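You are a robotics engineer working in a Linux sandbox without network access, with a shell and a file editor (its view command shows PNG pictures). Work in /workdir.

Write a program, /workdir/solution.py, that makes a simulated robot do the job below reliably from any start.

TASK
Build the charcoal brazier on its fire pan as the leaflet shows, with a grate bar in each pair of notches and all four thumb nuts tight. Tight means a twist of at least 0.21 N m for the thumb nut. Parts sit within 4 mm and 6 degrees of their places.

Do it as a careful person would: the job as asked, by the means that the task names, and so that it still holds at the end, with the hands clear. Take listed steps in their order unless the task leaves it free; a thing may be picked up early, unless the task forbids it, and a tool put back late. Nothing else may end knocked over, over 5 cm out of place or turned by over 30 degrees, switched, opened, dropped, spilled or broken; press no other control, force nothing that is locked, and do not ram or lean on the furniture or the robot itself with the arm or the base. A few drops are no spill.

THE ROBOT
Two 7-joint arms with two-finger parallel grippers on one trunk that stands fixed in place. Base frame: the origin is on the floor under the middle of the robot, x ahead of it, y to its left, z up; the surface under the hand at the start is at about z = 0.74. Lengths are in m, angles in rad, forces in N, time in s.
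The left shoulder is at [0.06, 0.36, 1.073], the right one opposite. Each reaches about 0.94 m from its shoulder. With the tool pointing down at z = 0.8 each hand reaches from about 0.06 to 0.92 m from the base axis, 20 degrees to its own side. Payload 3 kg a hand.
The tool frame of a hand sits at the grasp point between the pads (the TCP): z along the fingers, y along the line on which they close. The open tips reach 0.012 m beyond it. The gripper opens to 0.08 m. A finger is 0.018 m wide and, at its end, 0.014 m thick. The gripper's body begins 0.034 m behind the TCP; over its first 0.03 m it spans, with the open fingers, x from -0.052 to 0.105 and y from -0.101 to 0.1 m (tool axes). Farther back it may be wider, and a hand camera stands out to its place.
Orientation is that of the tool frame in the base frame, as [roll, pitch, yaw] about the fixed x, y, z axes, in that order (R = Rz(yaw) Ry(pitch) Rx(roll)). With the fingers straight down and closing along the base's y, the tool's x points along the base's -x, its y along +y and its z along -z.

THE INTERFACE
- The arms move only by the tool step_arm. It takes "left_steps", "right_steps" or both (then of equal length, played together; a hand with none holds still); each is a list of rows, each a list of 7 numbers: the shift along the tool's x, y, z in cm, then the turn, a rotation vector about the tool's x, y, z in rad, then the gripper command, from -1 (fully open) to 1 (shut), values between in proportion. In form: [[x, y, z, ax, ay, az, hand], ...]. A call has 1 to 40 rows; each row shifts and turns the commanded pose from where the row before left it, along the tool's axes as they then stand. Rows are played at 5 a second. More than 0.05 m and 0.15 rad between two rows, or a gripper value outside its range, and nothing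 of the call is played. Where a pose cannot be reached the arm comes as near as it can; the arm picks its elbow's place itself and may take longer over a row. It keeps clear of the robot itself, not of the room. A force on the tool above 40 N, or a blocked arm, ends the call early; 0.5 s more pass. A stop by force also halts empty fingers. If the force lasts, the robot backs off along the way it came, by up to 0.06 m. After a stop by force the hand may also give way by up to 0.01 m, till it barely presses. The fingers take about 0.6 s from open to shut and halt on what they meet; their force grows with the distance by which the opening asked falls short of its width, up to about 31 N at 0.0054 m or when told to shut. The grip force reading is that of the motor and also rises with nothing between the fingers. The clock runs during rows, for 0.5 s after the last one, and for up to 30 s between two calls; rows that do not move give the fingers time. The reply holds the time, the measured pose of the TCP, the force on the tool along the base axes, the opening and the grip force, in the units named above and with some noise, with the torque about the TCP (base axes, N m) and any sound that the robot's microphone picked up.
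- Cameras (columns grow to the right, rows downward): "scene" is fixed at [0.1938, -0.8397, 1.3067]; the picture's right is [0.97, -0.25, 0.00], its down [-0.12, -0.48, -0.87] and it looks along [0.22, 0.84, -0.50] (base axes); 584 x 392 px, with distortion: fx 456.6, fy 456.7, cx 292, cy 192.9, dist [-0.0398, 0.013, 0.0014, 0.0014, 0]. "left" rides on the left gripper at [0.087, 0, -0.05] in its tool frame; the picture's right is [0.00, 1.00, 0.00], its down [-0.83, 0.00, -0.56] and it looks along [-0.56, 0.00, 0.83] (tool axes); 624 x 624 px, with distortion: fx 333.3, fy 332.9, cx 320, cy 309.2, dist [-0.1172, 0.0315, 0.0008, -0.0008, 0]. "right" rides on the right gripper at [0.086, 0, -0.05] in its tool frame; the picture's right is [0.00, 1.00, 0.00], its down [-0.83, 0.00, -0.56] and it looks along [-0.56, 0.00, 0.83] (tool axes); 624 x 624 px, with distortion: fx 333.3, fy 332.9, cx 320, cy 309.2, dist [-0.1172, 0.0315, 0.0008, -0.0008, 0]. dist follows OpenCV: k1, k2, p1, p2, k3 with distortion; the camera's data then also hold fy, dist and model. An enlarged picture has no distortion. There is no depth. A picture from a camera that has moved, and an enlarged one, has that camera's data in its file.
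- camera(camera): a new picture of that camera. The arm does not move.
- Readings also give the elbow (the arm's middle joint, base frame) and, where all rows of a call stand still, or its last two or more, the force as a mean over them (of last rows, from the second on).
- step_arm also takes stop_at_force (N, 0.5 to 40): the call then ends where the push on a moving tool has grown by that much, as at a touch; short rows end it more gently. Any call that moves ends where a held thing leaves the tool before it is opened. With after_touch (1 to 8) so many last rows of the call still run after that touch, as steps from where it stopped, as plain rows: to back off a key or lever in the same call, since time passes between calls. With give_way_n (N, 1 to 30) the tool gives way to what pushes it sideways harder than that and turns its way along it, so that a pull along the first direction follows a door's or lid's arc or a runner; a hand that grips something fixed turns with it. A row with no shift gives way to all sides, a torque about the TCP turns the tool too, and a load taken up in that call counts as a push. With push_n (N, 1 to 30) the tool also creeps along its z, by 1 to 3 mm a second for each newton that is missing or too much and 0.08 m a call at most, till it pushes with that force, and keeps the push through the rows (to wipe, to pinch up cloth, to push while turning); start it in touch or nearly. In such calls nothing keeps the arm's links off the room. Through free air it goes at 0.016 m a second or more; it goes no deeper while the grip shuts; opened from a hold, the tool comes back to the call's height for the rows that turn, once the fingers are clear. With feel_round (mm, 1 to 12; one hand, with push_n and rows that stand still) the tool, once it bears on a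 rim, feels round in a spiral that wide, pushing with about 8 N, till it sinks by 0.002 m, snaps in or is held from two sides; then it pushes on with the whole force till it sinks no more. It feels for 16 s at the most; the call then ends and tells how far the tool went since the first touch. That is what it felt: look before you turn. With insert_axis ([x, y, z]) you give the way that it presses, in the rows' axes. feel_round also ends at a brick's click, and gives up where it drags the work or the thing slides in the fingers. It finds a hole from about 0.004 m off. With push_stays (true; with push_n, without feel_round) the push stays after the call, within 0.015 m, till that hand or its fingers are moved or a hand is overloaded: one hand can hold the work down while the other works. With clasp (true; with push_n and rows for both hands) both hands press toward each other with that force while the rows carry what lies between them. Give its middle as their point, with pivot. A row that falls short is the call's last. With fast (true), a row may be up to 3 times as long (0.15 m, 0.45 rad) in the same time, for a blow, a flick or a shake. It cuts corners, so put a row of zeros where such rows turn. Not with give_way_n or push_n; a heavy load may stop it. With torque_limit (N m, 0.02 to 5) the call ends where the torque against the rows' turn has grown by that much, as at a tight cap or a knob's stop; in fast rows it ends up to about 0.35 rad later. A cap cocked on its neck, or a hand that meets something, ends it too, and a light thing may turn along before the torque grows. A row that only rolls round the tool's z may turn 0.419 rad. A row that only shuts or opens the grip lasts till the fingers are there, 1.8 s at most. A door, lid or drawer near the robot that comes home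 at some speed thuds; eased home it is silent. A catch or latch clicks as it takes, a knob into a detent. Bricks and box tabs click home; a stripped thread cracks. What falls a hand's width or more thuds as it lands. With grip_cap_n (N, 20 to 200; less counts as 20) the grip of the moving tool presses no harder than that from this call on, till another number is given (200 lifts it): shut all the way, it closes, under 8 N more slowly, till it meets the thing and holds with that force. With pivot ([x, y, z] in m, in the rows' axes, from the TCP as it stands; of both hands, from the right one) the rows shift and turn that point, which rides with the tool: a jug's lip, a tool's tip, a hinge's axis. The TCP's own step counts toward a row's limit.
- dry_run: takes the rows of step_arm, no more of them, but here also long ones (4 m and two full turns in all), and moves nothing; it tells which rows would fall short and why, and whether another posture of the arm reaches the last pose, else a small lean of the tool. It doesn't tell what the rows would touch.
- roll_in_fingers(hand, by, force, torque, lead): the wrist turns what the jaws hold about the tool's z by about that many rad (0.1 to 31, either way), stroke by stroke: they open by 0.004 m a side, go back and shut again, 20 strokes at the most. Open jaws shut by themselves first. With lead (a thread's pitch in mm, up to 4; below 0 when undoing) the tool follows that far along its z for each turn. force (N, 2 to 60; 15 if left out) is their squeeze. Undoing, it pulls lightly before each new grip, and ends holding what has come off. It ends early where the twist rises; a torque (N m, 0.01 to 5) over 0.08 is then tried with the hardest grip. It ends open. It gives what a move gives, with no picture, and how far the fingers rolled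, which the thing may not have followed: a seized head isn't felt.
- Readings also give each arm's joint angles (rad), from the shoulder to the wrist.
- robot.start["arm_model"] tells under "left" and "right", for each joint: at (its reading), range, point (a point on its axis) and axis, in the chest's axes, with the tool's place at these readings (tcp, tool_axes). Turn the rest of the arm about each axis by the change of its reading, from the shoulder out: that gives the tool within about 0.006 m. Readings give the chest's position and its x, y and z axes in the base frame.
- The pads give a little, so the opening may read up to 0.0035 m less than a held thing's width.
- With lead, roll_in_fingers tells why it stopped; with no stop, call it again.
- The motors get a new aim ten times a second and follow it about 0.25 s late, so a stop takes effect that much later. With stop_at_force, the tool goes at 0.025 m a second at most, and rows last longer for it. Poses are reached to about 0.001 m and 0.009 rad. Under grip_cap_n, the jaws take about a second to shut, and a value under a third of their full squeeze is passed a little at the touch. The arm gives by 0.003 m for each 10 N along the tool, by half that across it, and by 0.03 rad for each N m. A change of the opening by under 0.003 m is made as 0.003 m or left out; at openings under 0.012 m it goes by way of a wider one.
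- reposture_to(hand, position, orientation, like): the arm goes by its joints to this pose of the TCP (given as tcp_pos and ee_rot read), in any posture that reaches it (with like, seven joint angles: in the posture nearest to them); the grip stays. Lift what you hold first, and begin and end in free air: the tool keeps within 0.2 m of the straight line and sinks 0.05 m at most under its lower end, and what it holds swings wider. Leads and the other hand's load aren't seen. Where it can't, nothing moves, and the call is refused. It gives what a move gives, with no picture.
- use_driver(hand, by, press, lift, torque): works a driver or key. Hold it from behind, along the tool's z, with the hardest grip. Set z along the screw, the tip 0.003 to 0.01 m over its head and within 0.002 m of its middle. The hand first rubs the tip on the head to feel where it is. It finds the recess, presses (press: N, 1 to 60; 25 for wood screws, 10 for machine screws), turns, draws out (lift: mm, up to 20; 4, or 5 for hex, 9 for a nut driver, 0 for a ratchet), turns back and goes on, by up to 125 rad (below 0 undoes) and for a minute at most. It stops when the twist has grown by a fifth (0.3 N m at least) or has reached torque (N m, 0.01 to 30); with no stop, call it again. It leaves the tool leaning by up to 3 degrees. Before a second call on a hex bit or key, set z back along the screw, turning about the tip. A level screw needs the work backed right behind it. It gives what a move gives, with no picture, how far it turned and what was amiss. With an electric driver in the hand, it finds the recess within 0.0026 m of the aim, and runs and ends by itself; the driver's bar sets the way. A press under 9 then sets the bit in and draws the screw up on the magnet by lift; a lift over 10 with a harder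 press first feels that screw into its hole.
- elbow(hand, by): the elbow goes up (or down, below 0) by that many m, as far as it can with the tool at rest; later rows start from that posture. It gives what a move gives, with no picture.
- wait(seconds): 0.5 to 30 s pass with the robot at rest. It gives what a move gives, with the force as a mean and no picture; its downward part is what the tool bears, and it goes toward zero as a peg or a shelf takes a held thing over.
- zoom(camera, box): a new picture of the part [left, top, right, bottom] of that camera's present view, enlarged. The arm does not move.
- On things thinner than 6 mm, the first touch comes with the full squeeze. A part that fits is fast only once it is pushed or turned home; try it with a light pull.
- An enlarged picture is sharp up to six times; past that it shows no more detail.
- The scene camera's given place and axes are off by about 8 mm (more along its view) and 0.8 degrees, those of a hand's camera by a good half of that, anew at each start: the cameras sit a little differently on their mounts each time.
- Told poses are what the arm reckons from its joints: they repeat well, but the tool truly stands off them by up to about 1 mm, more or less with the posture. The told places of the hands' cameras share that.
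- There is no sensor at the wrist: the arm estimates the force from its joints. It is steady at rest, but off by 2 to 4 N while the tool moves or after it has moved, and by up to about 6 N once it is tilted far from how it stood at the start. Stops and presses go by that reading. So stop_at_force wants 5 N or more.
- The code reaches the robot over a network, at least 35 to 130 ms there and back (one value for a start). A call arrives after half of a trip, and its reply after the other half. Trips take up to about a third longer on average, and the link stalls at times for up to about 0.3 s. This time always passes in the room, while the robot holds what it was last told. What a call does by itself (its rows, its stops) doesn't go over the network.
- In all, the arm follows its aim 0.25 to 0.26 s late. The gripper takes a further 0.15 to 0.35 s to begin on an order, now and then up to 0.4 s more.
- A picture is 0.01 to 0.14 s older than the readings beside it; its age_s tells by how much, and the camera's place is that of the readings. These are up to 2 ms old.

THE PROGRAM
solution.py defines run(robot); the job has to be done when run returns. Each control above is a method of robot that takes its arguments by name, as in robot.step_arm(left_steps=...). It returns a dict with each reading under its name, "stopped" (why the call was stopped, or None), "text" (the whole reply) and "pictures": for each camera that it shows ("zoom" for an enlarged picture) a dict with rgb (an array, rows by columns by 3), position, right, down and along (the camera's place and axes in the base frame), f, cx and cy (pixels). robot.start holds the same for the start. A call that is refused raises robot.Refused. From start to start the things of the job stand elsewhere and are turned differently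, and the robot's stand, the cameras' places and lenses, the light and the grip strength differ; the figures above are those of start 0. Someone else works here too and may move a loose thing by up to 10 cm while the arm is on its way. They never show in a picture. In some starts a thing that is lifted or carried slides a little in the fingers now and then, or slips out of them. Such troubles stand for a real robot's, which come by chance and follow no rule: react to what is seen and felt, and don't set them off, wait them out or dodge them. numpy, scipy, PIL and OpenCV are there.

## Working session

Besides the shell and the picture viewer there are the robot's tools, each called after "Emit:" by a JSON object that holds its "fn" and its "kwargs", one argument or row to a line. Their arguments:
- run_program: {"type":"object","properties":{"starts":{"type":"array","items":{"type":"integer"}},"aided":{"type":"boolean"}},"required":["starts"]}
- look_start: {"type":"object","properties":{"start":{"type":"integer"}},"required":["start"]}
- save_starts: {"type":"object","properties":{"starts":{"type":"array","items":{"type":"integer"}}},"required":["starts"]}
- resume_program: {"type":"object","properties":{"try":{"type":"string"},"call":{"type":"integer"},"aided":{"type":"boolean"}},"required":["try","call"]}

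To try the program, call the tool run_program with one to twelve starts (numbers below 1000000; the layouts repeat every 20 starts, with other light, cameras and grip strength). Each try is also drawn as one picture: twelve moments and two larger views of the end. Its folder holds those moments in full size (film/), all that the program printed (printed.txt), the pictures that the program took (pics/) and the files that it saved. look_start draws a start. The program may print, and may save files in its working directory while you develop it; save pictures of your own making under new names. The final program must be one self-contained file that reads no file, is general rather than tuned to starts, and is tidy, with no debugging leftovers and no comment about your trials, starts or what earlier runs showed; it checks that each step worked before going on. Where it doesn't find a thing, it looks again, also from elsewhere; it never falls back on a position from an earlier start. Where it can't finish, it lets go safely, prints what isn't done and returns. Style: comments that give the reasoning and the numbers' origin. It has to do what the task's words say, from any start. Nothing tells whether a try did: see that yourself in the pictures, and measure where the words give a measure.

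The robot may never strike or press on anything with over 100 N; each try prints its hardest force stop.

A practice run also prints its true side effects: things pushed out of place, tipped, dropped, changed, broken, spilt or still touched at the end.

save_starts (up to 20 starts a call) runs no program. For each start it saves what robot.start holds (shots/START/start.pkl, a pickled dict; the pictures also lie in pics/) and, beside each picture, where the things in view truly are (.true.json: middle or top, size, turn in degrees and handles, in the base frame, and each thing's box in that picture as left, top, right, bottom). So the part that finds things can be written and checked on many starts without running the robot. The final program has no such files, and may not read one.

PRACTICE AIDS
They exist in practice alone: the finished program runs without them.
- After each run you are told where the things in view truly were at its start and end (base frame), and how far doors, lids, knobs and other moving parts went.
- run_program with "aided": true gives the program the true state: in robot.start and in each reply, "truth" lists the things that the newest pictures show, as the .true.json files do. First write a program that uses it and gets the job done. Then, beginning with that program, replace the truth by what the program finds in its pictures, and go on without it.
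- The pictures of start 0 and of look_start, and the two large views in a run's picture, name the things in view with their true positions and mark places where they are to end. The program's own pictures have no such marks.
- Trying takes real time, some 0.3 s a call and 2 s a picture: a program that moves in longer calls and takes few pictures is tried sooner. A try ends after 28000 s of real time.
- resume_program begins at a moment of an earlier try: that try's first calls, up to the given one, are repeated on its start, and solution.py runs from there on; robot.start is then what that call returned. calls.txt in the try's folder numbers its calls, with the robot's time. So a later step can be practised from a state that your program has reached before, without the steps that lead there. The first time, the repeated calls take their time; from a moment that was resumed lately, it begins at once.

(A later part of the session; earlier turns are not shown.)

```bash
cd /workdir && cat src/b_vision.py src/c_arm.py
```

```text
# ---------------------------------------------------------------- seeing

def edge_field(rgb, blur):
    """The direction of the edges in a picture as (cos, sin) of the doubled angle. Taken from
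    the logarithm of the colours and saturating at a step of some 10 %, it is nearly the same
    in sun and shade, and it averages to zero over grain."""
    image = np.log(cv2.GaussianBlur(rgb.astype(np.float32), (0, 0), blur) + 20)
    gx, gy = cv2.Sobel(image, -1, 1, 0) / 8, cv2.Sobel(image, -1, 0, 1) / 8
    xx, yy, xy = (gx * gx).sum(2), (gy * gy).sum(2), (gx * gy).sum(2)
    return np.dstack([xx - yy, 2 * xy]) / (xx + yy + (0.04 / max(blur, 1)) ** 2)[..., None]


def doubled(tangents):
    """What edge_field shows on an edge that runs along these directions of the picture."""
    u, v = tangents[..., 0], tangents[..., 1]
    return np.stack([v * v - u * u, -2 * u * v], -1) / (u * u + v * v + 1e-12)[..., None]


def sample(image, uv):
    uv = np.clip(uv, -9, 9999).astype(np.float32)
    return cv2.remap(image, uv[..., 0], uv[..., 1], cv2.INTER_LINEAR, borderMode=cv2.BORDER_REPLICATE)


class View:
    """A picture of a hand's camera, with where the camera truly was."""

    def __init__(self, picture, arm):
        self.rgb, self.arm = picture["rgb"], arm
        self.f = np.array([picture["f"], picture.get("fy", picture["f"])])
        self.centre = np.array([picture["cx"], picture["cy"]])
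        self.dist = picture.get("dist")
        self.told = np.eye(4)
        axes = np.array([picture[key] for key in ("right", "down", "along")]).T
        self.told[:3, :3], self.told[:3, 3] = Rotation.from_matrix(axes).as_matrix(), picture["position"]
        self.told_hand, self.joint_axes, self.opening = arm.told, arm.joint_axes(), arm.opening
        self.fields = {}
        self.correct(arm.errors)

    def correct(self, errors):
        """Apply a calibration: six errors of the camera's mount, then those of the arm."""
        arm_error = nudge(errors[6:] @ self.joint_axes)
        self.T, self.hand = arm_error @ self.told @ nudge(errors[:6]), arm_error @ self.told_hand
        self.eye = self.T[:3, 3]

    def project(self, points):
        local = (points - self.eye) @ self.T[:3, :3]
        depth = np.maximum(local[..., 2], 1e-3)
        x, y = np.clip(local[..., 0] / depth, -2, 2), np.clip(local[..., 1] / depth, -2, 2)
        if self.dist is not None:
            k1, k2, p1, p2, k3 = self.dist
            r2 = x * x + y * y
            k = 1 + r2 * (k1 + r2 * (k2 + r2 * k3))
            x, y = (x * k + 2 * p1 * x * y + p2 * (r2 + 2 * x * x),
                    y * k + p1 * (r2 + 2 * y * y) + 2 * p2 * x * y)
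        return np.stack([x, y], -1) * self.f + self.centre

    def scale(self, points):
        """Pixels to the metre at these points."""
        return self.f[0] / np.maximum((points - self.eye) @ self.T[:3, 2], 1e-3)

    def shows(self, points, screens=()):
        """Which points lie in the picture, hidden neither by the hand nor by the screens."""
        uv = self.project(points)
        seen = np.all((uv > 4) & (uv < np.array(self.rgb.shape[1::-1]) - 5), axis=-1)
        back = inv(self.hand)
        local, eye = apply(back, points), apply(back, self.eye)
        for bounds in hand_boxes(self.opening)[:7]:
            seen &= ~box_hides(local, eye, bounds + [[-MM], [MM]])
        for thing in screens:
            seen &= ~thing.hides(points, self.eye)
        return seen

    def field(self, blur):
        blur = 2 ** (round(2 * np.log2(max(blur, 0.7))) / 2)
        if blur not in self.fields:
            self.fields[blur] = edge_field(self.rgb, blur)
        return self.fields[blur]

    def edges_of(self, shape, T, screens=()):
        """The edge samples of a thing that this picture should show, in the thing's frame."""
        edges = shape.seen_from(apply(inv(T), self.eye))
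        return edges[self.shows(apply(T, edges[:, :3]), screens)]

    def trace(self, edges, poses):
        """Where edge samples fall in the picture, and their directions there, for a stack of poses."""
        R, p = np.swapaxes(poses[..., :3, :3], -1, -2), poses[..., None, :3, 3]
        points = edges[:, :3] @ R + p
        uv = self.project(points)
        return uv, self.project(points + edges[:, 3:] @ R * 1e-4) - uv

    def agreement(self, edges, poses, blur):
        """For each pose and sample: 1 where the picture has an edge that way, about 0 by chance."""
        uv, along = self.trace(edges, poses)
        field = self.field(blur * np.median(self.scale(apply(poses[0], edges[:, :3]))))
        return (sample(field, uv) * doubled(along)).sum(-1)

    def nearest_edges(self, edges, T, reach):
        """For each sample the strongest edge within reach across it: its pixel, normal and weight."""
        uv, along = self.trace(edges, T)
        normal = along[:, ::-1] * [1, -1] / (np.linalg.norm(along, axis=1)[:, None] + 1e-12)
        span = np.maximum(reach * self.scale(apply(T, edges[:, :3])), 1.5)
        steps = np.linspace(-1.2, 1.2, 25)
        image = np.log(cv2.GaussianBlur(self.rgb.astype(np.float32), (0, 0), max(0.7, np.median(span) / 8)) + 20)
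        profile = sample(image, uv[:, None] + normal[:, None] * (span[:, None] * steps)[..., None])
        slope = np.linalg.norm(profile[:, 2:] - profile[:, :-2], axis=2)
        best = (np.sqrt(slope) * np.exp(-0.5 * steps[1:-1] ** 2)).argmax(1).clip(2, 20)
        around = best[:, None] + np.arange(-2, 3)
        peak = np.take_along_axis(slope, around, 1) ** 2 + 1e-12
        offset = (peak * steps[1:-1][around]).sum(1) / peak.sum(1) * span
        return uv + normal * offset[:, None], normal, np.minimum(np.sqrt(peak.sum(1)) / 0.08, 1)


def fit(views, shape, T, freedom, screens=(), about=None, step=MM):
    """Fit a thing's edges to pictures. freedom gives how far it may be off in each of x, y, z
    and the turns about them, in the frame about (its own, if none is given). A grid search
    with that step finds the place, least squares on the edges refines it. Returns the pose
    and how well its edges agree with the pictures, from about 0 to 1."""
    about = T if about is None else about
    inside, freedom = inv(about) @ T, np.array(freedom, float)
    free = np.flatnonzero(freedom)
    lever = np.linalg.norm(apply(inside, shape.edges[:, :3]), axis=1).mean()
    unit = np.r_[np.ones(3), np.full(3, 1 / lever)]

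    def posed(x):
        full = np.zeros(np.shape(x)[:-1] + (6,))
        full[..., free] = x * unit[free]
        return about @ nudge(full) @ inside

    def visible(at):
        pairs = [(view, view.edges_of(shape, at, screens)) for view in views]
        return [(view, edges) for view, edges in pairs if len(edges) >= 3]

    x, span = np.zeros(len(free)), freedom[free] / unit[free]
    while True:
        # Where the grid would be too large, a coarser one is searched first.
        coarse = max(step, (np.prod(2 * span + step) / 6000) ** (1 / len(free)))
        counts = np.ceil(span / coarse)
        grid = x + np.array(list(itertools.product(*[np.arange(-n, n + 1) for n in counts]))) * coarse
        pairs = visible(posed(x))
        if not pairs:
            return T, 0.0
        poses = posed(grid)
        thin = 1 + sum(len(edges) for _, edges in pairs) // 250
        x = grid[sum(view.agreement(edges[::thin], poses, coarse / 2).sum(1) for view, edges in pairs).argmax()]
        if coarse <= step:
            break
        span = np.minimum(span, 2 * coarse)

    for reach in (1.5 * step, step, 0.6 * step):
        at = posed(x)
        found = [(view, edges, *view.nearest_edges(edges, at, reach), view.scale(apply(at, edges[:, :3])))
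                 for view, edges in visible(at)]

        def misfit(trial, start=x, found=found):
            trial_pose = posed(trial)
            rows = [((view.project(apply(trial_pose, edges[:, :3])) - pixel) * normal).sum(1) * weight / scale
                    for view, edges, pixel, normal, weight, scale in found]
            return np.concatenate(rows + [0.2 * (trial - start)]) / reach

        x = least_squares(misfit, x, bounds=(x - 2 * reach, x + 2 * reach), loss="cauchy", f_scale=0.25,
                          x_scale=MM, max_nfev=12).x
    return posed(x), score(views, shape, posed(x), screens, step / 3)


def score(views, shape, T, screens=(), blur=MM / 3):
    """How well the pictures agree with a thing at that pose, from about 0 to 1."""
    pairs = [(view, view.edges_of(shape, T, screens)) for view in views]
    marks = [view.agreement(edges, T[None], blur)[0] for view, edges in pairs if len(edges) >= 3]
    return float(np.concatenate(marks).mean()) if marks else 0.0


class Plan:
    """Pictures rectified onto a level plane and merged. Edges that truly lie at that height
    fall together, all others fade."""

    def __init__(self, views, z, low, high, pixel):
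        self.low, self.pixel = np.array(low, float), pixel
        xs, ys = np.arange(low[0], high[0], pixel), np.arange(low[1], high[1], pixel)
        points = np.dstack(np.meshgrid(xs, ys) + (np.full((len(ys), len(xs)), z),))
        self.field, total = np.zeros(points.shape[:2] + (2,), np.float32), np.full(points.shape[:2], 1e-3, np.float32)
        for view in views:
            sparse = points[::4, ::4]
            rays = sparse - view.eye
            # Steep, near views show the most.
            weight = view.shows(sparse) * (rays[..., 2] / np.linalg.norm(rays, axis=2)) ** 4
            weight = cv2.resize(cv2.erode(weight.astype(np.float32), np.ones((3, 3))), points.shape[1::-1])
            blur = max(0.01, 0.4 * pixel * view.f[0] / (view.eye[2] - z) - 0.4)
            flat = sample(cv2.GaussianBlur(view.rgb, (0, 0), blur), view.project(points))
            self.field += edge_field(flat, 0.7) * weight[..., None]
            total += weight
        self.field /= total[..., None]

    def matches(self, edges, yaws, count, spacing):
        """The best places for a level outline, as (x, y, yaw), no two within spacing."""
        best, best_yaw = np.full(self.field.shape[:2], -1.0), np.zeros(self.field.shape[:2])
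        for yaw in yaws:
            R = pose(yaw=yaw)[:2, :2]
            spots = edges[:, :2] @ R.T / self.pixel
            middle = np.ceil(np.abs(spots).max(0)).astype(int) + 1
            corner, rest = np.floor(spots).astype(int) + middle, spots % 1
            kernel = np.zeros((*(2 * middle[::-1] + 1), 2), np.float32)
            for du, dv in itertools.product((0, 1), repeat=2):
                share = np.abs(1 - du - rest[:, 0]) * np.abs(1 - dv - rest[:, 1]) / len(edges)
                np.add.at(kernel, (corner[:, 1] + dv, corner[:, 0] + du), doubled(edges[:, 3:5] @ R.T) * share[:, None])
            match = sum(cv2.filter2D(self.field[..., i], -1, kernel[..., i], borderType=cv2.BORDER_CONSTANT) for i in (0, 1))
            best_yaw[match > best] = yaw
            best = np.maximum(best, match)
        places = []
        for _ in range(count):
            v, u = np.unravel_index(best.argmax(), best.shape)
            places.append((*(self.low + np.array([u, v]) * self.pixel), best_yaw[v, u]))
            spread = pose(yaw=best_yaw[v, u])[:2, :2] @ (np.array([[1, 1, -1, -1], [1, -1, -1, 1]]) * np.array(spacing)[:, None])
            cv2.fillConvexPoly(best, np.round(spread.T / self.pixel + [u, v]).astype(np.int32), -1.0)
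        return places


# ---------------------------------------------------------------- moving

OVER = np.diag([-1.0, 1.0, -1.0])  # from the tool's axes to the hand's and back
OPEN = 0.08
CRUISE = 1.1  # at this height the hand and what it holds pass over everything, the leaflet included
CAMERA = pose(-0.087, 0, 0.05)  # the camera's place on the hand


class Arm:
    """One arm. Its poses are the hand's true ones, as far as the calibration tells them."""

    def __init__(self, robot, side):
        self.robot, self.side = robot, side
        self.sign = 1 if side == "left" else -1
        self.model = robot.start["arm_model"][side]
        self.chest = np.array(robot.start["chest position"])
        self.shoulder = self.chest + self.model["point"][0]
        self.errors = np.zeros(14)
        self.held = None  # the thing in the fingers, with its pose in the hand's frame
        self.gripped = 0.0  # the opening when it was taken
        self.read(robot.start)
        self.asked = min(self.opening, OPEN)

    def read(self, reply):
        self.told = np.eye(4)
        self.told[:3, :3] = Rotation.from_euler("xyz", reply[self.side + "_ee_rot"]).as_matrix() @ OVER
        self.told[:3, 3] = reply[self.side + "_tcp_pos"]
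        self.joints = np.array(reply[self.side + "_joint angles"])
        self.opening = reply[self.side + "_width"]
        self.force = np.array(reply[self.side + "_contact_force"])
        self.torque = np.array(reply[self.side + "_ft_torque"])
        return reply

    def joint_axes(self):
        """For each joint, the [shift, turn] in the base frame that one radian of it gives the hand;
        last, that of the whole arm standing higher."""
        T, twists = pose(*self.chest), []
        for axis, point, turn in zip(self.model["axis"], self.model["point"], self.joints - self.model["at"]):
            direction = T[:3, :3] @ axis
            twists.append(np.r_[np.cross(apply(T, point), direction), direction])
            T = T @ pose(*point) @ nudge(np.r_[0, 0, 0, np.array(axis) * turn]) @ inv(pose(*point))
        return np.array(twists + [[0, 0, 1, 0, 0, 0]])

    @property
    def T(self):
        return nudge(self.errors[6:] @ self.joint_axes()) @ self.told

    def wrist_roll(self, T):
        """The last joint's angle from the middle of its range, roughly, for a hand that points down."""
        bearing = np.arctan2(*(T[:3, 3] - self.shoulder)[1::-1])
        return wrap(self.sign * (yaw_of(T) - bearing) - np.mean(self.model["range"][6]))

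    def radius(self, T):
        """How far out from the shoulder the wrist stands, which is 0.21 m behind the grasp point."""
        return np.linalg.norm((apply(T, [0, 0, 0.21]) - self.shoulder)[:2])

    def strain(self, T):
        """0 for the most comfortable pose, 1 at the ends of the wrist's roll and of the arm's reach."""
        return np.linalg.norm([self.wrist_roll(T) / 2.7, (self.radius(T) - 0.535) / 0.28], 4)

    def between(self, A, B, stride, swing=0.14):
        """Poses from A to B, A left out. The yaw goes the way round that the wrist allows."""
        turn = angles(B) - angles(A)
        rolled = self.sign * (self.wrist_roll(B) - self.wrist_roll(A))
        turn[0] = rolled + wrap(turn[0] - rolled)
        count = int(max(np.linalg.norm(B[:3, 3] - A[:3, 3]) / stride, np.abs(turn).sum() / swing)) + 1
        return [pose(*(A[:3, 3] + (B[:3, 3] - A[:3, 3]) * k), *(angles(A) + turn * k))
                for k in np.arange(1, count + 1) / count]

    def rows(self, targets, stride, swing=0.14, start=None):
        poses = [self.T if start is None else start]
        for target in targets:
            poses += self.between(poses[-1], target, stride, swing)
        steps = [inv(A) @ B for A, B in zip(poses, poses[1:])]
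        return [[*(OVER @ S[:3, 3] * 100), *(OVER @ Rotation.from_matrix(S[:3, :3]).as_rotvec()), self.command()]
                for S in steps]

    def command(self):
        return 1 - 2 * self.asked / OPEN

    def play(self, rows, **options):
        """Play rows; returns why they were stopped, or None."""
        for first in range(0, len(rows), 40):
            chunk = [[float(value) for value in row] for row in rows[first:first + 40]]
            reply = self.read(self.robot.step_arm(**{self.side + "_steps": chunk}, **options))
            if self.held and self.opening < self.gripped / 2:
                name, self.held = self.held.shape.name, None
                raise Trouble(f"the {name} slipped out of the fingers")
            if reply["stopped"]:
                return reply["stopped"]
        return None

    def still(self, count):
        return [[0, 0, 0, 0, 0, 0, self.command()]] * count

    def move(self, *targets, stride=0.04, start=None, **options):
        # The row at rest lets the arm catch up, so that a picture taken next fits the readings.
        stopped = self.play(self.rows(targets, stride, start=start) + self.still(1), **options)
        if stopped:
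            raise Trouble(f"the {self.side} arm was stopped: {stopped}")

    def rise(self, by, stride=0.04):
        self.move(shift(self.T, [0, 0, max(by, 0)]), stride=stride)

    def approach(self, target, heights):
        """Come down over a target in stages. The joints' friction leaves the hand some 0.5 mm off
        after each, now this way and now that, so only the mean of these errors is corrected.
        Returns the pose from which the next rows are to be reckoned."""
        start = self.T
        for count, height in enumerate(heights, 2):
            stage = shift(target, [0, 0, height])
            self.move(stage, stride=5 * MM, start=start, stop_at_force=8)
            error = inv(stage) @ self.T
            start = stage @ nudge(np.r_[error[:3, 3], Rotation.from_matrix(error[:3, :3]).as_rotvec()] / (count - 1))
        return start

    def reaches(self, *targets):
        rows = [[float(value) for value in row] for row in self.rows(targets, 0.3, 0.8)]
        return "every row is in reach" in self.robot.dry_run(**{self.side + "_steps": rows})["text"]

    def grip(self, opening):
        self.asked = opening
        return self.play(self.still(3))

    def roll(self, by, torque):
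        """Turn a nut down its thread, stroke by stroke, till it takes that torque; ends open."""
        reply = self.read(self.robot.roll_in_fingers(hand=self.side, by=float(by), force=30, torque=torque, lead=PITCH / MM))
        self.asked = self.opening
        return reply

    def look(self):
        return View(self.robot.camera(camera=self.side)["pictures"][self.side], self)

    def zoom(self, view, points, margin):
        """An enlarged picture of some points and a margin round them, from a view just taken."""
        points = np.reshape(points, (-1, 3))
        size = view.rgb.shape[0]
        uv = view.project(points).clip(0, size)
        # Past six times there is no more detail.
        half = np.clip(np.ptp(uv, axis=0).max() / 2 + margin * view.scale(points).max(), size / 12, size / 2)
        middle = ((uv.min(0) + uv.max(0)) / 2).clip(half, size - half)
        frame = [int(value) for value in (*(middle - half), *(middle + half))]
        return View(self.robot.zoom(camera=self.side, box=frame)["pictures"]["zoom"], self)


def viewpoint(target, distance, yaw=0.0, tilt=0.0, lean=0.0, up=0.2):
    """The hand's pose that has the target at a distance before the camera, a little above the
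    picture's middle, where the fingers do not hide it. The camera looks 0.6 rad off the tool's z."""
    turned = pose(0, 0, 0, yaw, tilt, lean)
    sight = turned[:3, :3] @ [np.sin(0.6 - up), 0, -np.cos(0.6 - up)]
    return shift(turned, np.asarray(target) - distance * sight) @ inv(CAMERA)


def calibrate(arm, pan, sightings):
    """Solve for the errors of the arm's camera and joints, and for the pan's place, such that
    the stud tips fall on the pixels where they were seen. Returns each sighting's misfit."""
    spread = np.r_[np.full(3, 6 * MM), np.full(3, 0.01), np.full(7, 0.002), MM, 0.05, 0.05, 0.2]
    start = pan.T

    def misfit(x):
        x = x * spread
        pan.T = pose(*(start[:2, 3] + x[14:16]), TABLE_Z, yaw_of(start) + x[16])
        tips = [stud.at for stud in studs_of(pan)]
        rows = []
        for view, index, pixel in sightings:
            view.correct(x[:14])
            rows.append((view.project(tips[index]) - pixel) / view.scale(tips[index]))
        return np.array(rows)

    def cost(x):
        # A sighting is good to about 0.15 mm; one that is far off is a false match and counts little.
        rows = misfit(x) / (0.15 * MM)
        size = np.linalg.norm(rows, axis=1, keepdims=True) + 1e-9
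        return np.r_[(rows / size * np.sqrt(2 * soft ** 2 * (np.hypot(1, size / soft) - 1))).ravel(), x]

    x = np.r_[arm.errors, 0, 0, 0] / spread
    for soft in (10, 1):
        x = least_squares(cost, x, max_nfev=25).x
    arm.errors = (x * spread)[:14]
    return np.linalg.norm(misfit(x), axis=1)


def place_pan(pan, sightings):
    """The pan's pose from sightings of its studs, and how many of them agree with it. The height
    is given some play, since the told place of the camera is off by up to 1 mm."""
    def posed(x, rise=0.0):
        return pose(*(pan.at[:2] + x[:2]), TABLE_Z + rise, yaw_of(pan.T) + x[2] / 0.15)

    def misfit(x):
        tips = [stud.at for stud in studs_of(Thing(PAN, posed(x, x[3])))]
        rows = [(view.project(tips[i]) - pixel) / view.scale(tips[i]) for view, i, pixel in sightings]
        return np.r_[np.ravel(rows), 0.2 * x[3]]

    result = least_squares(misfit, np.zeros(4), loss="soft_l1", f_scale=0.2 * MM, x_scale=MM)
    return posed(result.x), np.sum(np.linalg.norm(result.fun[:-1].reshape(-1, 2), axis=1) < 0.7 * MM)
```

```bash
cd /workdir && cat src/d_find.py src/e_bench.py
```

```text
# ---------------------------------------------------------------- finding things

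BENCH = (0.15, -0.68), (0.92, 0.75)  # the part of the table that the arms can work on
SEEN = 0.5  # true parts score 0.6 to 0.9, chance matches up to 0.4
FAINT = 0.35  # the same limit for large outlines, which chance matches far worse


def tint_error(views, thing):
    """How far the colour along a thing's middle line is from its kind's."""
    points = apply(thing.T, np.linspace(-0.8, 0.8, 30)[:, None] * [thing.shape.half[0], 0, 0])
    colours = [sample(view.rgb, view.project(points)[None])[0][view.shows(points)] for view in views]
    colours = np.log(np.vstack(colours) + 5.0)
    if len(colours) == 0:
        return 0.0
    return np.linalg.norm(np.median(colours[:, [0, 2]] - colours[:, [1]], axis=0) - thing.shape.tint)


def search(views, shape, stance, count, screens=(), region=BENCH):
    """The likeliest places, with their scores, of a thing that rests as stance says (its pose
    at x = y = yaw = 0). Its top outline proposes places, a fit of all its edges judges them."""
    edges = np.c_[apply(stance, shape.edges[:, :3]), shape.edges[:, 3:] @ stance[:3, :3].T]
    level = edges[np.abs(edges[:, 5]) < 0.1]
    top = np.median(level[level[:, 2] > level[:, 2].max() - 3.5 * MM, 2])
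    outline = level[np.abs(level[:, 2] - top) < MM]
    half = np.abs(outline[:, :2]).max(axis=0)
    pixel = 1.5 * MM if half.max() < 0.06 else 2 * MM
    turn = 1.3 * pixel / half.max()
    period = shape.period if stance[2, 2] ** 2 > 0.9 else 2 * np.pi
    yaws = np.arange(0, period, turn) if period else [0]
    found = []
    for x, y, yaw in Plan(views, top, *region, pixel).matches(outline, yaws, 2 * count + 3, np.maximum(half / 2, 4 * MM)):
        place = pose(x, y, 0, yaw)
        freedom = [max(2 * MM, half[0] / 15), 2 * MM, 0, 0, 0, turn if period else 0]
        T, mark = fit(views, shape, place @ stance, freedom, screens, about=place, step=1.5 * MM)
        thing = Thing(shape, T)
        if shape.tint is not None:
            # Sun and sky shift a tint by up to 0.15; a shadow on the yellow table is 0.3 off grey.
            mark -= max(0, tint_error(views, thing) - 0.15)
        found.append((mark, thing))
    kept = []
    for mark, thing in sorted(found, key=lambda pair: -pair[0]):
        if not any(thing.touches(other, 2 * MM) for _, other in kept):
            kept.append((mark, thing))
    return kept[:count]


def fit_held(views, shape, T, slide):
    """Fit a part in the fingers, given its expected pose in the hand's frame. The fingers centre it
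    across to within the calibration's 1.5 mm; along them it may have slid or pivoted by slide."""
    hand = views[0].hand
    T = hand @ T
    if shape.end is None:
        T, _ = fit(views, shape, T, [slide, 1.5 * MM, slide, 0, 0, 0], about=hand, step=0.6 * MM)
        if slide > 3 * MM:
            T, _ = fit(views, shape, T, [slide, 0, slide, 0, slide / 0.04, 0], about=hand, step=0.6 * MM)
        freedom = [MM / 4, MM / 4, MM / 4, 0.005, 0.005, 0.005 if shape.period else 0]
        T, mark = fit(views, shape, T, freedom, about=hand, step=0.5 * MM)
        return inv(hand) @ T, mark
    # The long edges of the top tell all but the place along them. The end under the camera tells
    # that, and is fitted by itself so as not to be outvoted.
    lengthwise = shape.edges[np.abs(shape.edges[:, 3]) > 0.999]
    ridge = shape.with_edges(lengthwise[np.isclose(lengthwise[:, 2], np.median(lengthwise[lengthwise[:, 2] > 0, 2]))])
    T, _ = fit(views, ridge, T, [0, 1.5 * MM, slide, 0, 0, 0.01], about=hand, step=0.4 * MM)
    T, side_mark = fit(views, ridge, T, [0, MM / 4, slide, 0, slide / 0.05, 0.003], about=hand, step=0.3 * MM)
    T, end_mark = fit(views, shape.with_edges(shape.end), T, [slide + 2 * MM, 0, 0, 0, 0, 0], step=0.3 * MM)
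    return inv(hand) @ T, min(side_mark, end_mark)


class Bench:
    """What is known to stand where."""

    def __init__(self):
        self.pan = self.leaflet = self.rack = None
        self.loose = []
        self.built = []  # with their poses in the pan's frame
        self.slots = list(SLOTS)  # those whose plate is not built in yet

    def brazier(self, finished=False):
        parts = PLACES if finished else self.built
        return [self.pan] + studs_of(self.pan) + [Thing(part.shape, self.pan.T @ part.T) for part in parts]

    def things(self, but=None, finished=False):
        others = [self.leaflet, self.rack] + self.loose
        return self.brazier(finished) + [thing for thing in others if thing not in (None, but)]

    def missing(self, shape):
        return sum(place.shape is shape for place in PLACES) - sum(part.shape is shape for part in self.built)

    def note_built(self, part, origin):
        self.built.append(part)
        if part.shape in (WIND, SIDE):
            emptied = min(self.slots, key=lambda slot: apart(self.rack.T @ slot[1], origin)[0])
            self.slots = [slot for slot in self.slots if slot is not emptied]

    def update(self, views):
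        """Find everything but the pan in pictures of the whole table."""
        screens = self.brazier()
        # The leaflet is read from the robot's side, so it stands somewhere behind the pan.
        foot = pose(self.pan.at[0] + 0.25, self.pan.at[1], TABLE_Z)
        T, mark = fit(views, LEAFLET, foot @ LEAFLET_STANCE, [0.12, 0.22, 0, 0, 0, 0.4], about=foot, step=3 * MM)
        if mark > FAINT:
            self.leaflet = Thing(LEAFLET, T)
        self.loose = []
        if self.slots:
            mark, rack = search(views, group("rack", [(RACK, np.eye(4))] + self.slots), pose(z=TABLE_Z), 1, screens)[0]
            if mark > FAINT:
                self.rack = Thing(RACK, rack.T)
                plates = [Thing(shape, rack.T @ T) for shape, T in self.slots]
                self.loose = [plate for plate in plates if
                              score(views, plate.shape, plate.T, screens + [self.rack] + plates, MM / 2) > 0.25]
        for shape in (POST, RAIL, BAR, NUT):
            if self.missing(shape):
                found = search(views, shape, pose(z=TABLE_Z + shape.half[2]), self.missing(shape), self.things())
                self.loose += [thing for mark, thing in found if mark > SEEN]


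def room(boxes, T, things):
    """The least distance between boxes at a pose and some things."""
    points = apply(inv(T), np.vstack([apply(thing.T, thing.shape.skin) for thing in things]))
    near = points[box_distance(points, np.array([np.min(boxes, axis=(0, 1)), np.max(boxes, axis=(0, 1))])) < 0.04]
    return min(box_distance(near, bounds).min(initial=0.04) for bounds in boxes)
```

```bash
cd /workdir && sed -n 1,260p src/f_build.py
```

```text
# ---------------------------------------------------------------- building

class Handling:
    """How a kind of part is taken and set, in mm: its width between the fingers, the grasp point's
    place along and above its middle, and how far above its seat it first meets the brazier."""

    def __init__(self, width, along, above, entry):
        self.width, self.entry, self.opening = width * MM, entry * MM, (width + 16) * MM
        self.grasp = pose(along * MM, 0, above * MM)


# Posts and plates are taken 5 mm under their tops, so that the hand stays above the stud tips;
# flat parts with the fingertips 2 mm above the table. Long parts are taken so far off their
# middle that one end lies under the camera, which can then tell where they sit in the fingers.
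HANDLING = {POST: Handling(26, 0, 40, 114), WIND: Handling(2.5, -16, 38, 90), SIDE: Handling(2.5, 0, 38, 90),
            BAR: Handling(10, -35, 6, 14), RAIL: Handling(26, -14, 10, 24), NUT: Handling(27.5, 0, 7, 16)}
THREAD = 9 * MM  # a nut drops onto its stud till it stands this high above the rail
PITCH = 1.25 * MM  # of an M8 thread
TWIST = 0.3  # N m; the task's 0.21 and the 0.09 by which the wrist's reading scatters
TRIES = 6  # for each part


def turns(shape):
    """The turns about z after which a part looks the same; for a round one, a choice of them."""
    return [pose(yaw=yaw) for yaw in np.arange(0, 2 * np.pi - 1e-6, shape.period or np.pi / 8)]


def rough_grasps(shape):
    """Grasps that will do to move a part about, the surest first. Tilted further, the hand would
    meet the part or the table; it is raised by as much as the corner of a fingertip dips."""
    spots = (0, 35, -35, 70, -70) if shape in (BAR, RAIL) else (0,)
    return [turn @ pose(along * MM, 0, HANDLING[shape].grasp[2, 3] + abs(tilt) * 6 * MM, 0, tilt)
            for along in spots for tilt in (0, 0.3, -0.2, 0.55) for turn in turns(shape)]


def misplacement(part, place):
    """Distance and angle of a part from its place."""
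    turn = yaw_of(inv(place.T) @ part.T)
    spare = turn - wrap(turn, part.shape.period) if part.shape.period else turn
    return apart(place.T @ pose(yaw=spare), part.T)


class Builder:
    def __init__(self, robot):
        self.robot = robot
        self.arms = [Arm(robot, "left"), Arm(robot, "right")]
        self.arm = None  # the one at work
        self.bench = Bench()
        self.pan_for = {}  # each arm has its own idea of the pan's place, up to 2 mm from the other's
        self.origin = None  # where the part in hand was taken from

    # ------------------------------------------------------------ getting about

    def use(self, arm):
        """Only one arm is over the table at a time; the other waits high up at its side."""
        if self.arm not in (None, arm):
            self.park(self.arm)
        self.arm = arm
        if arm in self.pan_for:
            self.bench.pan.T = self.pan_for[arm]

    def park(self, arm):
        arm.rise(CRUISE - arm.T[2, 3])
        arm.move(pose(0.38, arm.sign * 0.58, CRUISE))

    def travel(self, target):
        """Up, across and down, no higher than is needed to pass everything by 20 mm."""
        arm, things = self.arm, self.bench.things()
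        boxes = hand_boxes(arm.opening)
        if arm.held:
            skin = apply(arm.held.T, arm.held.shape.skin)
            boxes.append(np.array([skin.min(axis=0), skin.max(axis=0)]))
        for height in np.r_[np.arange(max(arm.T[2, 3], target[2, 3]), CRUISE, 0.02), CRUISE]:
            ends = [shift(T, [0, 0, max(0, height - T[2, 3])]) for T in (arm.T, target)]
            if all(room(boxes, T, things) > 0.02 for T in arm.between(*ends, 0.03)):
                break
        arm.move(*ends, target)

    def can_visit(self, arm, *spots):
        """Whether the arm can come down on these poses one after the other."""
        self.use(arm)
        path = [shift(arm.T, [0, 0, max(0, 0.95 - arm.T[2, 3])])]
        for spot in spots:
            above = shift(spot, [0, 0, 0.15])
            path += [above, spot, above]
        return arm.reaches(*path)

    # ------------------------------------------------------------ looking round

    def find_pan(self):
        arm = self.arm
        arm.rise(CRUISE - arm.T[2, 3])
        for x, y in ((0.45, 0.08), (0.5, -0.05), (0.5, 0.2)):
            arm.move(viewpoint((x, y, TABLE_Z), 0.48, tilt=0.2))
            views = [arm.look()]
            plan = Plan(views, TABLE_Z + 31 * MM, (0.15, -0.3), (0.8, 0.5), 3 * MM)
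            x, y, yaw = plan.matches(PAN.edges, np.radians(np.arange(-90, 90, 2)), 1, (0.05, 0.05))[0]
            T, mark = fit(views, PAN, pose(x, y, TABLE_Z, yaw), [6 * MM, 6 * MM, 15 * MM, 0, 0, 0.03], step=2 * MM)
            if mark > FAINT:
                self.bench.pan = Thing(PAN, pose(T[0, 3], T[1, 3], TABLE_Z, yaw_of(T)))
                self.pan_for = {}
                return
        raise Trouble("the fire pan was not found")

    def sight_stud(self, view, index, reach):
        """An enlarged picture of a stud's tip and the tip's pixel in it, or None."""
        stud = studs_of(self.bench.pan)[index]
        if not view.shows(stud.at):
            return None
        close = self.arm.zoom(view, stud.at, 0.02)
        T, mark = fit([close], STUD, stud.T, [reach, reach, 0, 0, 0, 0], self.bench.brazier()[5:], step=0.4 * MM)
        return (close, index, close.project(T[:3, 3])) if mark > 0.4 else None

    def calibrate(self):
        """Look at the stud tips from far and near and with the hand turned all ways."""
        arm, pan, sightings = self.arm, self.bench.pan, []
        arm.errors = np.zeros(14)
        quarter = -arm.sign * np.pi / 2
        stations = [(None, yaw * quarter, tilt) for yaw, tilt in ((0, 0.35), (1, 0.35), (2, 0.35), (1, -0.1), (0, -0.1))]
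        stations += [(index, yaw * quarter, 0) for index, yaw in ((0, 0), (1, 1), (3, 2), (2, 1))]
        for index, yaw, tilt in stations:
            if index is None:
                station = viewpoint(pan.at + [0, 0, STUD_TOP], 0.27, yaw, tilt)
            else:
                station = viewpoint(studs_of(pan)[index].at, 0.14, yaw, tilt, up=0.05)
            if arm.radius(station) < 0.32 or not arm.reaches(station):
                continue
            arm.move(station)
            view = arm.look()
            # The camera's given place may be 16 mm off at this range until two stations have corrected it.
            seen = [self.sight_stud(view, i, 16 * MM if len(sightings) < 8 else 8 * MM)
                    for i in (range(4) if index is None else [index])]
            sightings += filter(None, seen)
            if sightings:
                misfit = calibrate(arm, pan, sightings)
        if len(sightings) < 12 or np.median(misfit) > 0.6 * MM:
            raise Trouble(f"the {arm.side} camera could not be calibrated")
        self.pan_for[arm] = pan.T

    def overview(self):
        """Four steep pictures that cover the arm's half of the table."""
        arm, views = self.arm, []
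        arm.asked = OPEN
        arm.rise(CRUISE - arm.T[2, 3])
        for x, y in ((0.66, 0.15), (0.43, 0.15), (0.43, 0.45), (0.66, 0.45)):
            arm.move(pose(x, 0.06 + arm.sign * y, CRUISE, 0, 0.33))
            views.append(arm.look())
        return views

    def prepare(self):
        for arm in self.arms[::-1]:
            self.use(arm)
            arm.move(pose(*arm.T[:2, 3], CRUISE))
        self.find_pan()
        views = []
        for arm in self.arms:
            self.use(arm)
            self.calibrate()
            views += self.overview()
        self.bench.update(views)

    def survey(self):
        views = []
        for arm in sorted(self.arms, key=lambda arm: arm is not self.arm):
            self.use(arm)
            views += self.overview()
        self.bench.update(views)

    def relocate(self, part, reach):
        """Measure a resting part again from where the hand stands."""
        view = self.arm.look()
        views = [self.arm.zoom(view, apply(part.T, part.shape.edges[:, :3]), reach)] if part.shape.half[0] < 0.05 else [view]
        place = pose(*part.at, yaw_of(part.T))
        turn = min(0.15, reach / part.shape.half[0]) if part.shape.period else 0
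        T, mark = fit(views, part.shape, part.T, [reach, reach, 0, 0, 0, turn], self.bench.things(but=part), about=place)
        if mark < part.shape.seen:
            raise Trouble(f"the {part.shape.name} is no longer where it was")
        part.T = T

    def measure_held(self):
        """Where the part sits in the fingers."""
        arm, held = self.arm, self.arm.held
        view = arm.look()
        expected = pose(held.at[0], 0, held.at[2])
        if held.shape.end is None:
            spots = [apply(expected, held.shape.edges[:, :3])]
        else:
            top = held.at[2] + held.shape.half[2]
            spots = [apply(expected, held.shape.end[:, :3]), [[-0.03, 0, top], [0.06, 0, top]]]
        views = [arm.zoom(view, apply(view.hand, points), 8 * MM) for points in spots]
        T, mark = max((fit_held(views, held.shape, expected, slide) for slide in (2 * MM, 8 * MM)), key=lambda pair: pair[1])
        if mark < 0.3:
            raise Trouble(f"the {held.shape.name} sits askew in the fingers")
        if held.shape.end is not None and abs(T[2, 3] - expected[2, 3]) < 3 * MM and abs(angles(T)[1]) < 0.04:
            near = apply(T, held.shape.end[:, :3]).mean(axis=0) - apply(expected, held.shape.end[:, :3]).mean(axis=0)
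            T = pose(expected[0, 3] + near[0], T[1, 3], expected[2, 3], yaw_of(T))
        held.T = T

    def measure_pan(self, yaw):
        """The pan is loose, so its studs are sighted anew before each part goes in."""
        arm, pan = self.arm, self.bench.pan
        self.travel(viewpoint(pan.at + [0, 0, STUD_TOP], 0.27, yaw, up=0.28))
        view = arm.look()
        sightings = list(filter(None, (self.sight_stud(view, index, 4 * MM) for index in range(4))))
        T, agreeing = place_pan(pan, sightings) if sightings else (pan.T, 0)
        if agreeing < 3:
            raise Trouble("the fire pan is no longer where it was")
        pan.T = self.pan_for[arm] = T

    def inspect(self, place):
        """The part that lies at or near a place, in the pan's frame, or None. It is seen from two
        corners, since a plate seen along its length tells nothing of its height."""
        arm, shape, goal = self.arm, place.shape, self.bench.pan.T @ place.T
        top, views, sides = goal[:3, 3] + [0, 0, shape.half[2]], [], []
        stations = [(viewpoint(top, 0.15 + 0.6 * shape.half[0], yaw_of(goal) + (side + 0.5) * np.pi / 2, tilt), side, tilt)
                    for side in range(4) for tilt in (0, 0.3)]
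        arm.asked = OPEN
        for station, side, _ in sorted(stations, key=lambda entry: arm.strain(entry[0]) + entry[2]):
            if len(views) < 2 and side not in sides and arm.reaches(station):
                self.travel(station)
                views.append(arm.zoom(arm.look(), apply(goal, shape.edges[:, :3]), 0.015))
                sides.append(side)
        screens = self.bench.brazier()
        turn = min(0.8, 4 * MM / shape.half[0] + (shape is POST)) if shape.period else 0
        fits = [fit(views, shape, goal, [2 * MM, 2 * MM, 2 * MM, 0, 0, turn], screens, step=0.7 * MM)]
        # A part that did not go home stands higher, a long one with one end or with both.
        slope = 12 * MM / shape.half[0] if shape.end is not None else 0
        fits.append(fit(views, shape, shift(goal, [0, 0, 8 * MM]), [4 * MM, 3 * MM, 8 * MM, 0, slope, turn / 2], screens, step=0.7 * MM))
        T, mark = max(fits, key=lambda pair: pair[1])
        return Thing(shape, inv(self.bench.pan.T) @ T) if mark > shape.seen else None

    # ------------------------------------------------------------ taking and setting

    def take(self, part, grasp):
        arm, how = self.arm, HANDLING[part.shape]
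        arm.asked = how.opening
        self.travel(shift(part.T @ grasp, [0, 0, 0.13]))
        self.relocate(part, 8 * MM)
        arm.move(shift(part.T @ grasp, [0, 0, 0.035]))
        self.relocate(part, 3 * MM)
        arm.approach(part.T @ grasp, [0.025, 0])
        arm.grip(0)
        # The pads give, so the opening reads up to 3.5 mm less than the width.
        if not max(how.width - 4 * MM, MM / 2) < arm.opening < how.width + 2 * MM:
            arm.grip(how.opening)
            raise Trouble(f"the {part.shape.name} did not come between the fingers")
        arm.held, arm.gripped = Thing(part.shape, inv(arm.T) @ part.T), arm.opening
        if part in self.bench.loose:
            self.bench.loose.remove(part)
            self.origin = part.T
        arm.rise(0.025, stride=0.01)

    def lower(self, seat, entry, start=None):
        """Lower the hand to a seat, slowly where the part enters and where it lands. Returns how
        far above the seat it came to rest."""
        arm, rows = self.arm, []
        last = arm.T if start is None else start
        for height, stride in ((entry - 20 * MM, 1.5 * MM), (5 * MM, 4 * MM), (-3 * MM, 1.5 * MM)):
```

```bash
cd /workdir && sed -n 260,520p src/f_build.py
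```

```text
        for height, stride in ((entry - 20 * MM, 1.5 * MM), (5 * MM, 4 * MM), (-3 * MM, 1.5 * MM)):
            target = shift(seat, [0, 0, max(height, -3 * MM)])
            if target[2, 3] < last[2, 3]:
                rows += arm.rows([target], stride, start=last)
                last = target
        arm.play(rows, stop_at_force=7)
        return arm.T[2, 3] - seat[2, 3]

    def settle(self, seat, entry):
        """Bring the held part down into a seat. Bores and grooves leave some 0.5 mm of play, so
        where it catches on an edge the hand feels round. Returns whether it got there."""
        arm = self.arm
        start = arm.approach(seat, entry + np.array([28, 19, 11, 4]) * MM)
        short = self.lower(seat, entry, start)
        for _ in range(3):
            if short > 2 * MM:
                arm.play(arm.still(5), push_n=8, feel_round=2)
                short = self.lower(seat, 0)
        return short < 2 * MM

    def release(self):
        arm = self.arm
        width, arm.held = arm.gripped, None
        arm.grip(width + 10 * MM)
        arm.rise(0.06, stride=0.02)

    def set_down(self, T):
        """Set the held part on the table, or a plate back in the rack, by touch."""
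        arm, shape = self.arm, self.arm.held.shape
        seat = T @ inv(arm.held.T)
        self.travel(shift(seat, [0, 0, 0.06]))
        if shape in (WIND, SIDE):
            self.settle(seat, 20 * MM)
        else:
            self.lower(seat, 0.04, arm.approach(seat, [0.04]))
        self.release()
        self.bench.loose.append(Thing(shape, T))

    def set_in(self, goal):
        """Bring the held part to a pose in the pan's frame; it is still held afterwards."""
        arm, shape = self.arm, self.arm.held.shape
        rest = THREAD if shape is NUT else 0
        entry = HANDLING[shape].entry - rest
        for _ in range(3):
            self.measure_pan(yaw_of(self.bench.pan.T @ goal))
            target = shift(self.bench.pan.T @ goal, [0, 0, rest])
            self.travel(shift(target @ inv(arm.held.T), [0, 0, entry + 0.04]))
            self.measure_held()
            seat = target @ inv(arm.held.T)
            if room(hand_boxes(arm.opening)[6:], seat, self.bench.brazier()) < MM:
                raise Trouble(f"the {shape.name} has slid too far in the fingers")
            if self.settle(seat, entry):
                return
            arm.rise(seat[2, 3] + entry + 0.01 - arm.T[2, 3], stride=0.01)
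        raise Trouble(f"the {shape.name} does not go into its place")

    # ------------------------------------------------------------ the nuts

    def holds_fast(self):
        """Turn the nut between the fingers with the hardest grip. While it follows, the opening
        stays that of its flats. Once it takes some 0.4 N m, the fingers ride over its corners,
        which lie every 30 degrees and widen the opening by 0.7 mm."""
        arm, openings = self.arm, []
        arm.move(arm.T @ pose(yaw=0.5))
        arm.grip(0)
        for _ in range(12):
            openings.append(arm.opening)
            if openings[-1] - min(openings) > 0.45 * MM:
                break
            arm.play([[0, 0, 0, 0, 0, 0.09, 1]])
        arm.grip(HANDLING[NUT].opening)
        return openings[-1] - min(openings) > 0.45 * MM

    def screw_down(self, height):
        """Run down the nut that is between the fingers, that high above the rail, and tighten it."""
        arm, arm.held = self.arm, None
        to_go = 2 * np.pi * (height + MM) / PITCH
        for _ in range(6):
            reply = arm.roll(np.clip(to_go, 4, 31), TWIST)
            to_go -= reply["fingers rolled"]
            if (reply["stopped"] or to_go < 4) and self.holds_fast():
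                return arm.rise(0.04, stride=0.02)
        raise Trouble("the thumb nut does not come tight")

    def grip_nut(self, nut):
        """Put the open fingers round a nut that is on its stud already."""
        arm, how = self.arm, HANDLING[NUT]
        self.measure_pan(0)
        pick = min((self.bench.pan.T @ nut.T @ turn @ how.grasp for turn in turns(NUT)), key=arm.strain)
        arm.asked = how.opening
        self.travel(shift(pick, [0, 0, 0.04]))
        arm.approach(pick, [0.03, 0.02, 0])

    # ------------------------------------------------------------ choosing, and making room

    def ways(self, part, place, things):
        """The ways to take a part with room for the hand and to set it in its place: (cost, arm, part,
        its pose, the place in the pan's frame), the last two turned as suits the wrist."""
        how, pan, found = HANDLING[part.shape], self.bench.pan.T, []
        for arm in self.arms:
            goal = min((place.T @ turn for turn in turns(part.shape)), key=lambda T: arm.strain(pan @ T @ how.grasp))
            for turn in turns(part.shape):
                pick = part.T @ turn @ how.grasp
                strain = max(arm.strain(pick), arm.strain(pan @ goal @ how.grasp))
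                gap = room(hand_boxes(how.opening), pick, things) if strain < 1 else 0
                if gap > 3 * MM:
                    found.append((strain + 3 * MM / gap + 0.15 * (arm is not self.arm), arm, part, part.T @ turn, goal))
        return found

    def choose(self, parts, place):
        """The easiest of these parts and its goal, with the arm for it at work; or None."""
        grasp = HANDLING[place.shape].grasp
        ways = [way for part in parts for way in self.ways(part, place, self.bench.things(but=part))]
        for _, arm, part, T, goal in sorted(ways, key=lambda way: way[0])[:12]:
            if self.can_visit(arm, T @ grasp, self.bench.pan.T @ goal @ grasp):
                part.T = T
                return part, goal
        return None

    def free_spot(self, part, grasp, place):
        """A pose on the table where the arm can put a part, and from which it can be built in."""
        arm, how, things = self.arm, HANDLING[part.shape], self.bench.things(but=part, finished=True)
        spots = [pose(x, y, TABLE_Z + part.shape.half[2], yaw) for x in np.arange(0.37, 0.72, 0.03)
                 for y in np.arange(-0.45, 0.52, 0.03) for yaw in np.arange(4) * np.pi / 2]
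        bounds = [np.array([-part.shape.half, part.shape.half])]
        for T in sorted(spots, key=lambda T: arm.strain(T @ grasp) + apart(T, part.T)[0]):
            if (arm.strain(T @ grasp) < 0.9 and room(bounds, T, things) > 25 * MM
                    and room(hand_boxes(how.opening), T @ grasp, things) > 10 * MM
                    and any(way[0] < 1.2 for way in self.ways(Thing(part.shape, T), place, things))):
                return T
        return None

    def shunt(self, part, place):
        """Move a part that is cramped, or out of the right arm's reach, to a better spot."""
        things, boxes = self.bench.things(but=part), hand_boxes(HANDLING[part.shape].opening)
        grasps = [grasp for grasp in rough_grasps(part.shape) if room(boxes, part.T @ grasp, things) > 4 * MM]
        for arm in sorted(self.arms, key=lambda arm: arm.strain(part.T)):
            for grasp in [grasp for grasp in grasps if arm.strain(part.T @ grasp) < 1.15][:16]:
                if self.can_visit(arm, part.T @ grasp):
                    spot = self.free_spot(part, grasp, place)
                    if spot is not None and self.can_visit(arm, part.T @ grasp, spot @ grasp):
                        self.take(part, grasp)
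                        self.set_down(spot)
                        return True
        return False

    def rake(self, part):
        """Right at an arm's foot there is no room for the hand across a bar. There the shut fingers
        reach behind one end and draw it out; the bar swings about its other end."""
        things, half = self.bench.things(but=part), part.shape.half
        outward = part.T if part.T[0, 1] > 0 else part.T @ pose(yaw=np.pi)
        arm = min(self.arms, key=lambda arm: arm.radius(part.T))
        for swing, along in itertools.product((0.55, 0.4, 0.25), (90, -90, 65, -65)):
            pivot = outward @ pose(-np.sign(along) * half[0])
            turned = [pivot @ pose(yaw=np.sign(along) * angle) @ inv(pivot) for angle in np.linspace(0, swing, 8)]
            # Tilted by 0.52 rad, the fingertips are 2 mm above the table and 5 mm behind the part.
            start = outward @ pose(along * MM, -half[1] - 10 * MM, 17 * MM - half[2], np.pi / 2, 0.52)
            path = [turn @ start for turn in turned]
            if (all(room(hand_boxes(0), T, things) > 4 * MM for T in path)
                    and all(room([np.array([-half, half])], turn @ outward, things) > 8 * MM for turn in turned[1:])
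                    and self.can_visit(arm, start, path[-1])):
                arm.asked = 30 * MM
                self.travel(shift(start, [0, 0, 0.1]))
                before = part.T
                self.relocate(part, 8 * MM)
                path = [part.T @ inv(before) @ T for T in path]
                arm.asked = 4 * MM
                arm.approach(path[0], [0.03, 0])
                arm.move(*path[1:], stride=5 * MM, stop_at_force=12)
                arm.move(arm.T @ pose(-5 * MM, 0, 0.05), stride=0.02)
                self.survey()
                return True
        return False

    def make_room(self):
        """Move away what the finished walls would keep the hand from."""
        for part in list(self.bench.loose):
            how = HANDLING[part.shape]
            gaps = [room(hand_boxes(how.opening), part.T @ turn @ how.grasp, self.bench.brazier(finished=True))
                    for turn in turns(part.shape)]
            if part.shape in (BAR, RAIL, NUT) and max(gaps) < 6 * MM:
                self.shunt(part, next(place for place in PLACES if place.shape is part.shape))

    def pick_for(self, place):
        """Choose a loose part for a place, after moving one to where it can be taken if need be."""
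        for _ in range(4):
            parts = [part for part in self.bench.loose if part.shape is place.shape]
            choice = self.choose(parts, place)
            if choice:
                return choice
            if place.shape in (WIND, SIDE) or not (any(self.shunt(part, place) for part in parts) or
                                                   any(self.rake(part) for part in parts if part.shape in (BAR, RAIL))):
                break
        raise Trouble(f"no {place.shape.name} was found that can be taken")

    # ------------------------------------------------------------ the job

    def recover(self):
        """Get the hand free and find out anew where everything is."""
        if self.arm.held:
            self.set_down(self.origin)
        self.arm.rise(CRUISE - self.arm.T[2, 3], stride=0.02)
        try:
            self.measure_pan(0)
        except Trouble:
            self.find_pan()
        self.survey()

    def fit_part(self, place, stray):
        """Set a part in its place: the stray one that lies there badly, else a loose one."""
        if stray and place.shape is NUT:
            self.grip_nut(stray)
            return self.screw_down(stray.at[2] - place.at[2])
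        choice = self.choose([Thing(stray.shape, self.bench.pan.T @ stray.T)], place) if stray else self.pick_for(place)
        if not choice:
            raise Trouble(f"the {place.shape.name} lies badly and cannot be taken again")
        part, goal = choice
        self.take(part, HANDLING[part.shape].grasp)
        self.set_in(goal)
        return self.screw_down(THREAD) if place.shape is NUT else self.release()

    def build_in(self, place):
        stray, upset = None, False
        for _ in range(TRIES):
            try:
                if upset:
                    self.recover()
                    stray, upset = self.inspect(place), False
                self.fit_part(place, stray)
                stray = self.inspect(place)
                if stray is None:
                    raise Trouble(f"the {place.shape.name} is not at its place")
                distance, angle = misplacement(stray, place)
                # The task allows 4 mm and 6 degrees; the rest is left for the measurement.
                if distance < 3 * MM and angle < np.radians(4):
                    return self.bench.note_built(stray, self.origin)
                print(f"The {place.shape.name} is {distance / MM:.1f} mm and {np.degrees(angle):.1f} degrees off.")
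            except (Trouble, self.robot.Refused) as trouble:
                print(f"Trying again, as {trouble}.")
                upset = True
        raise Trouble(f"the {place.shape.name} could not be built in")
```

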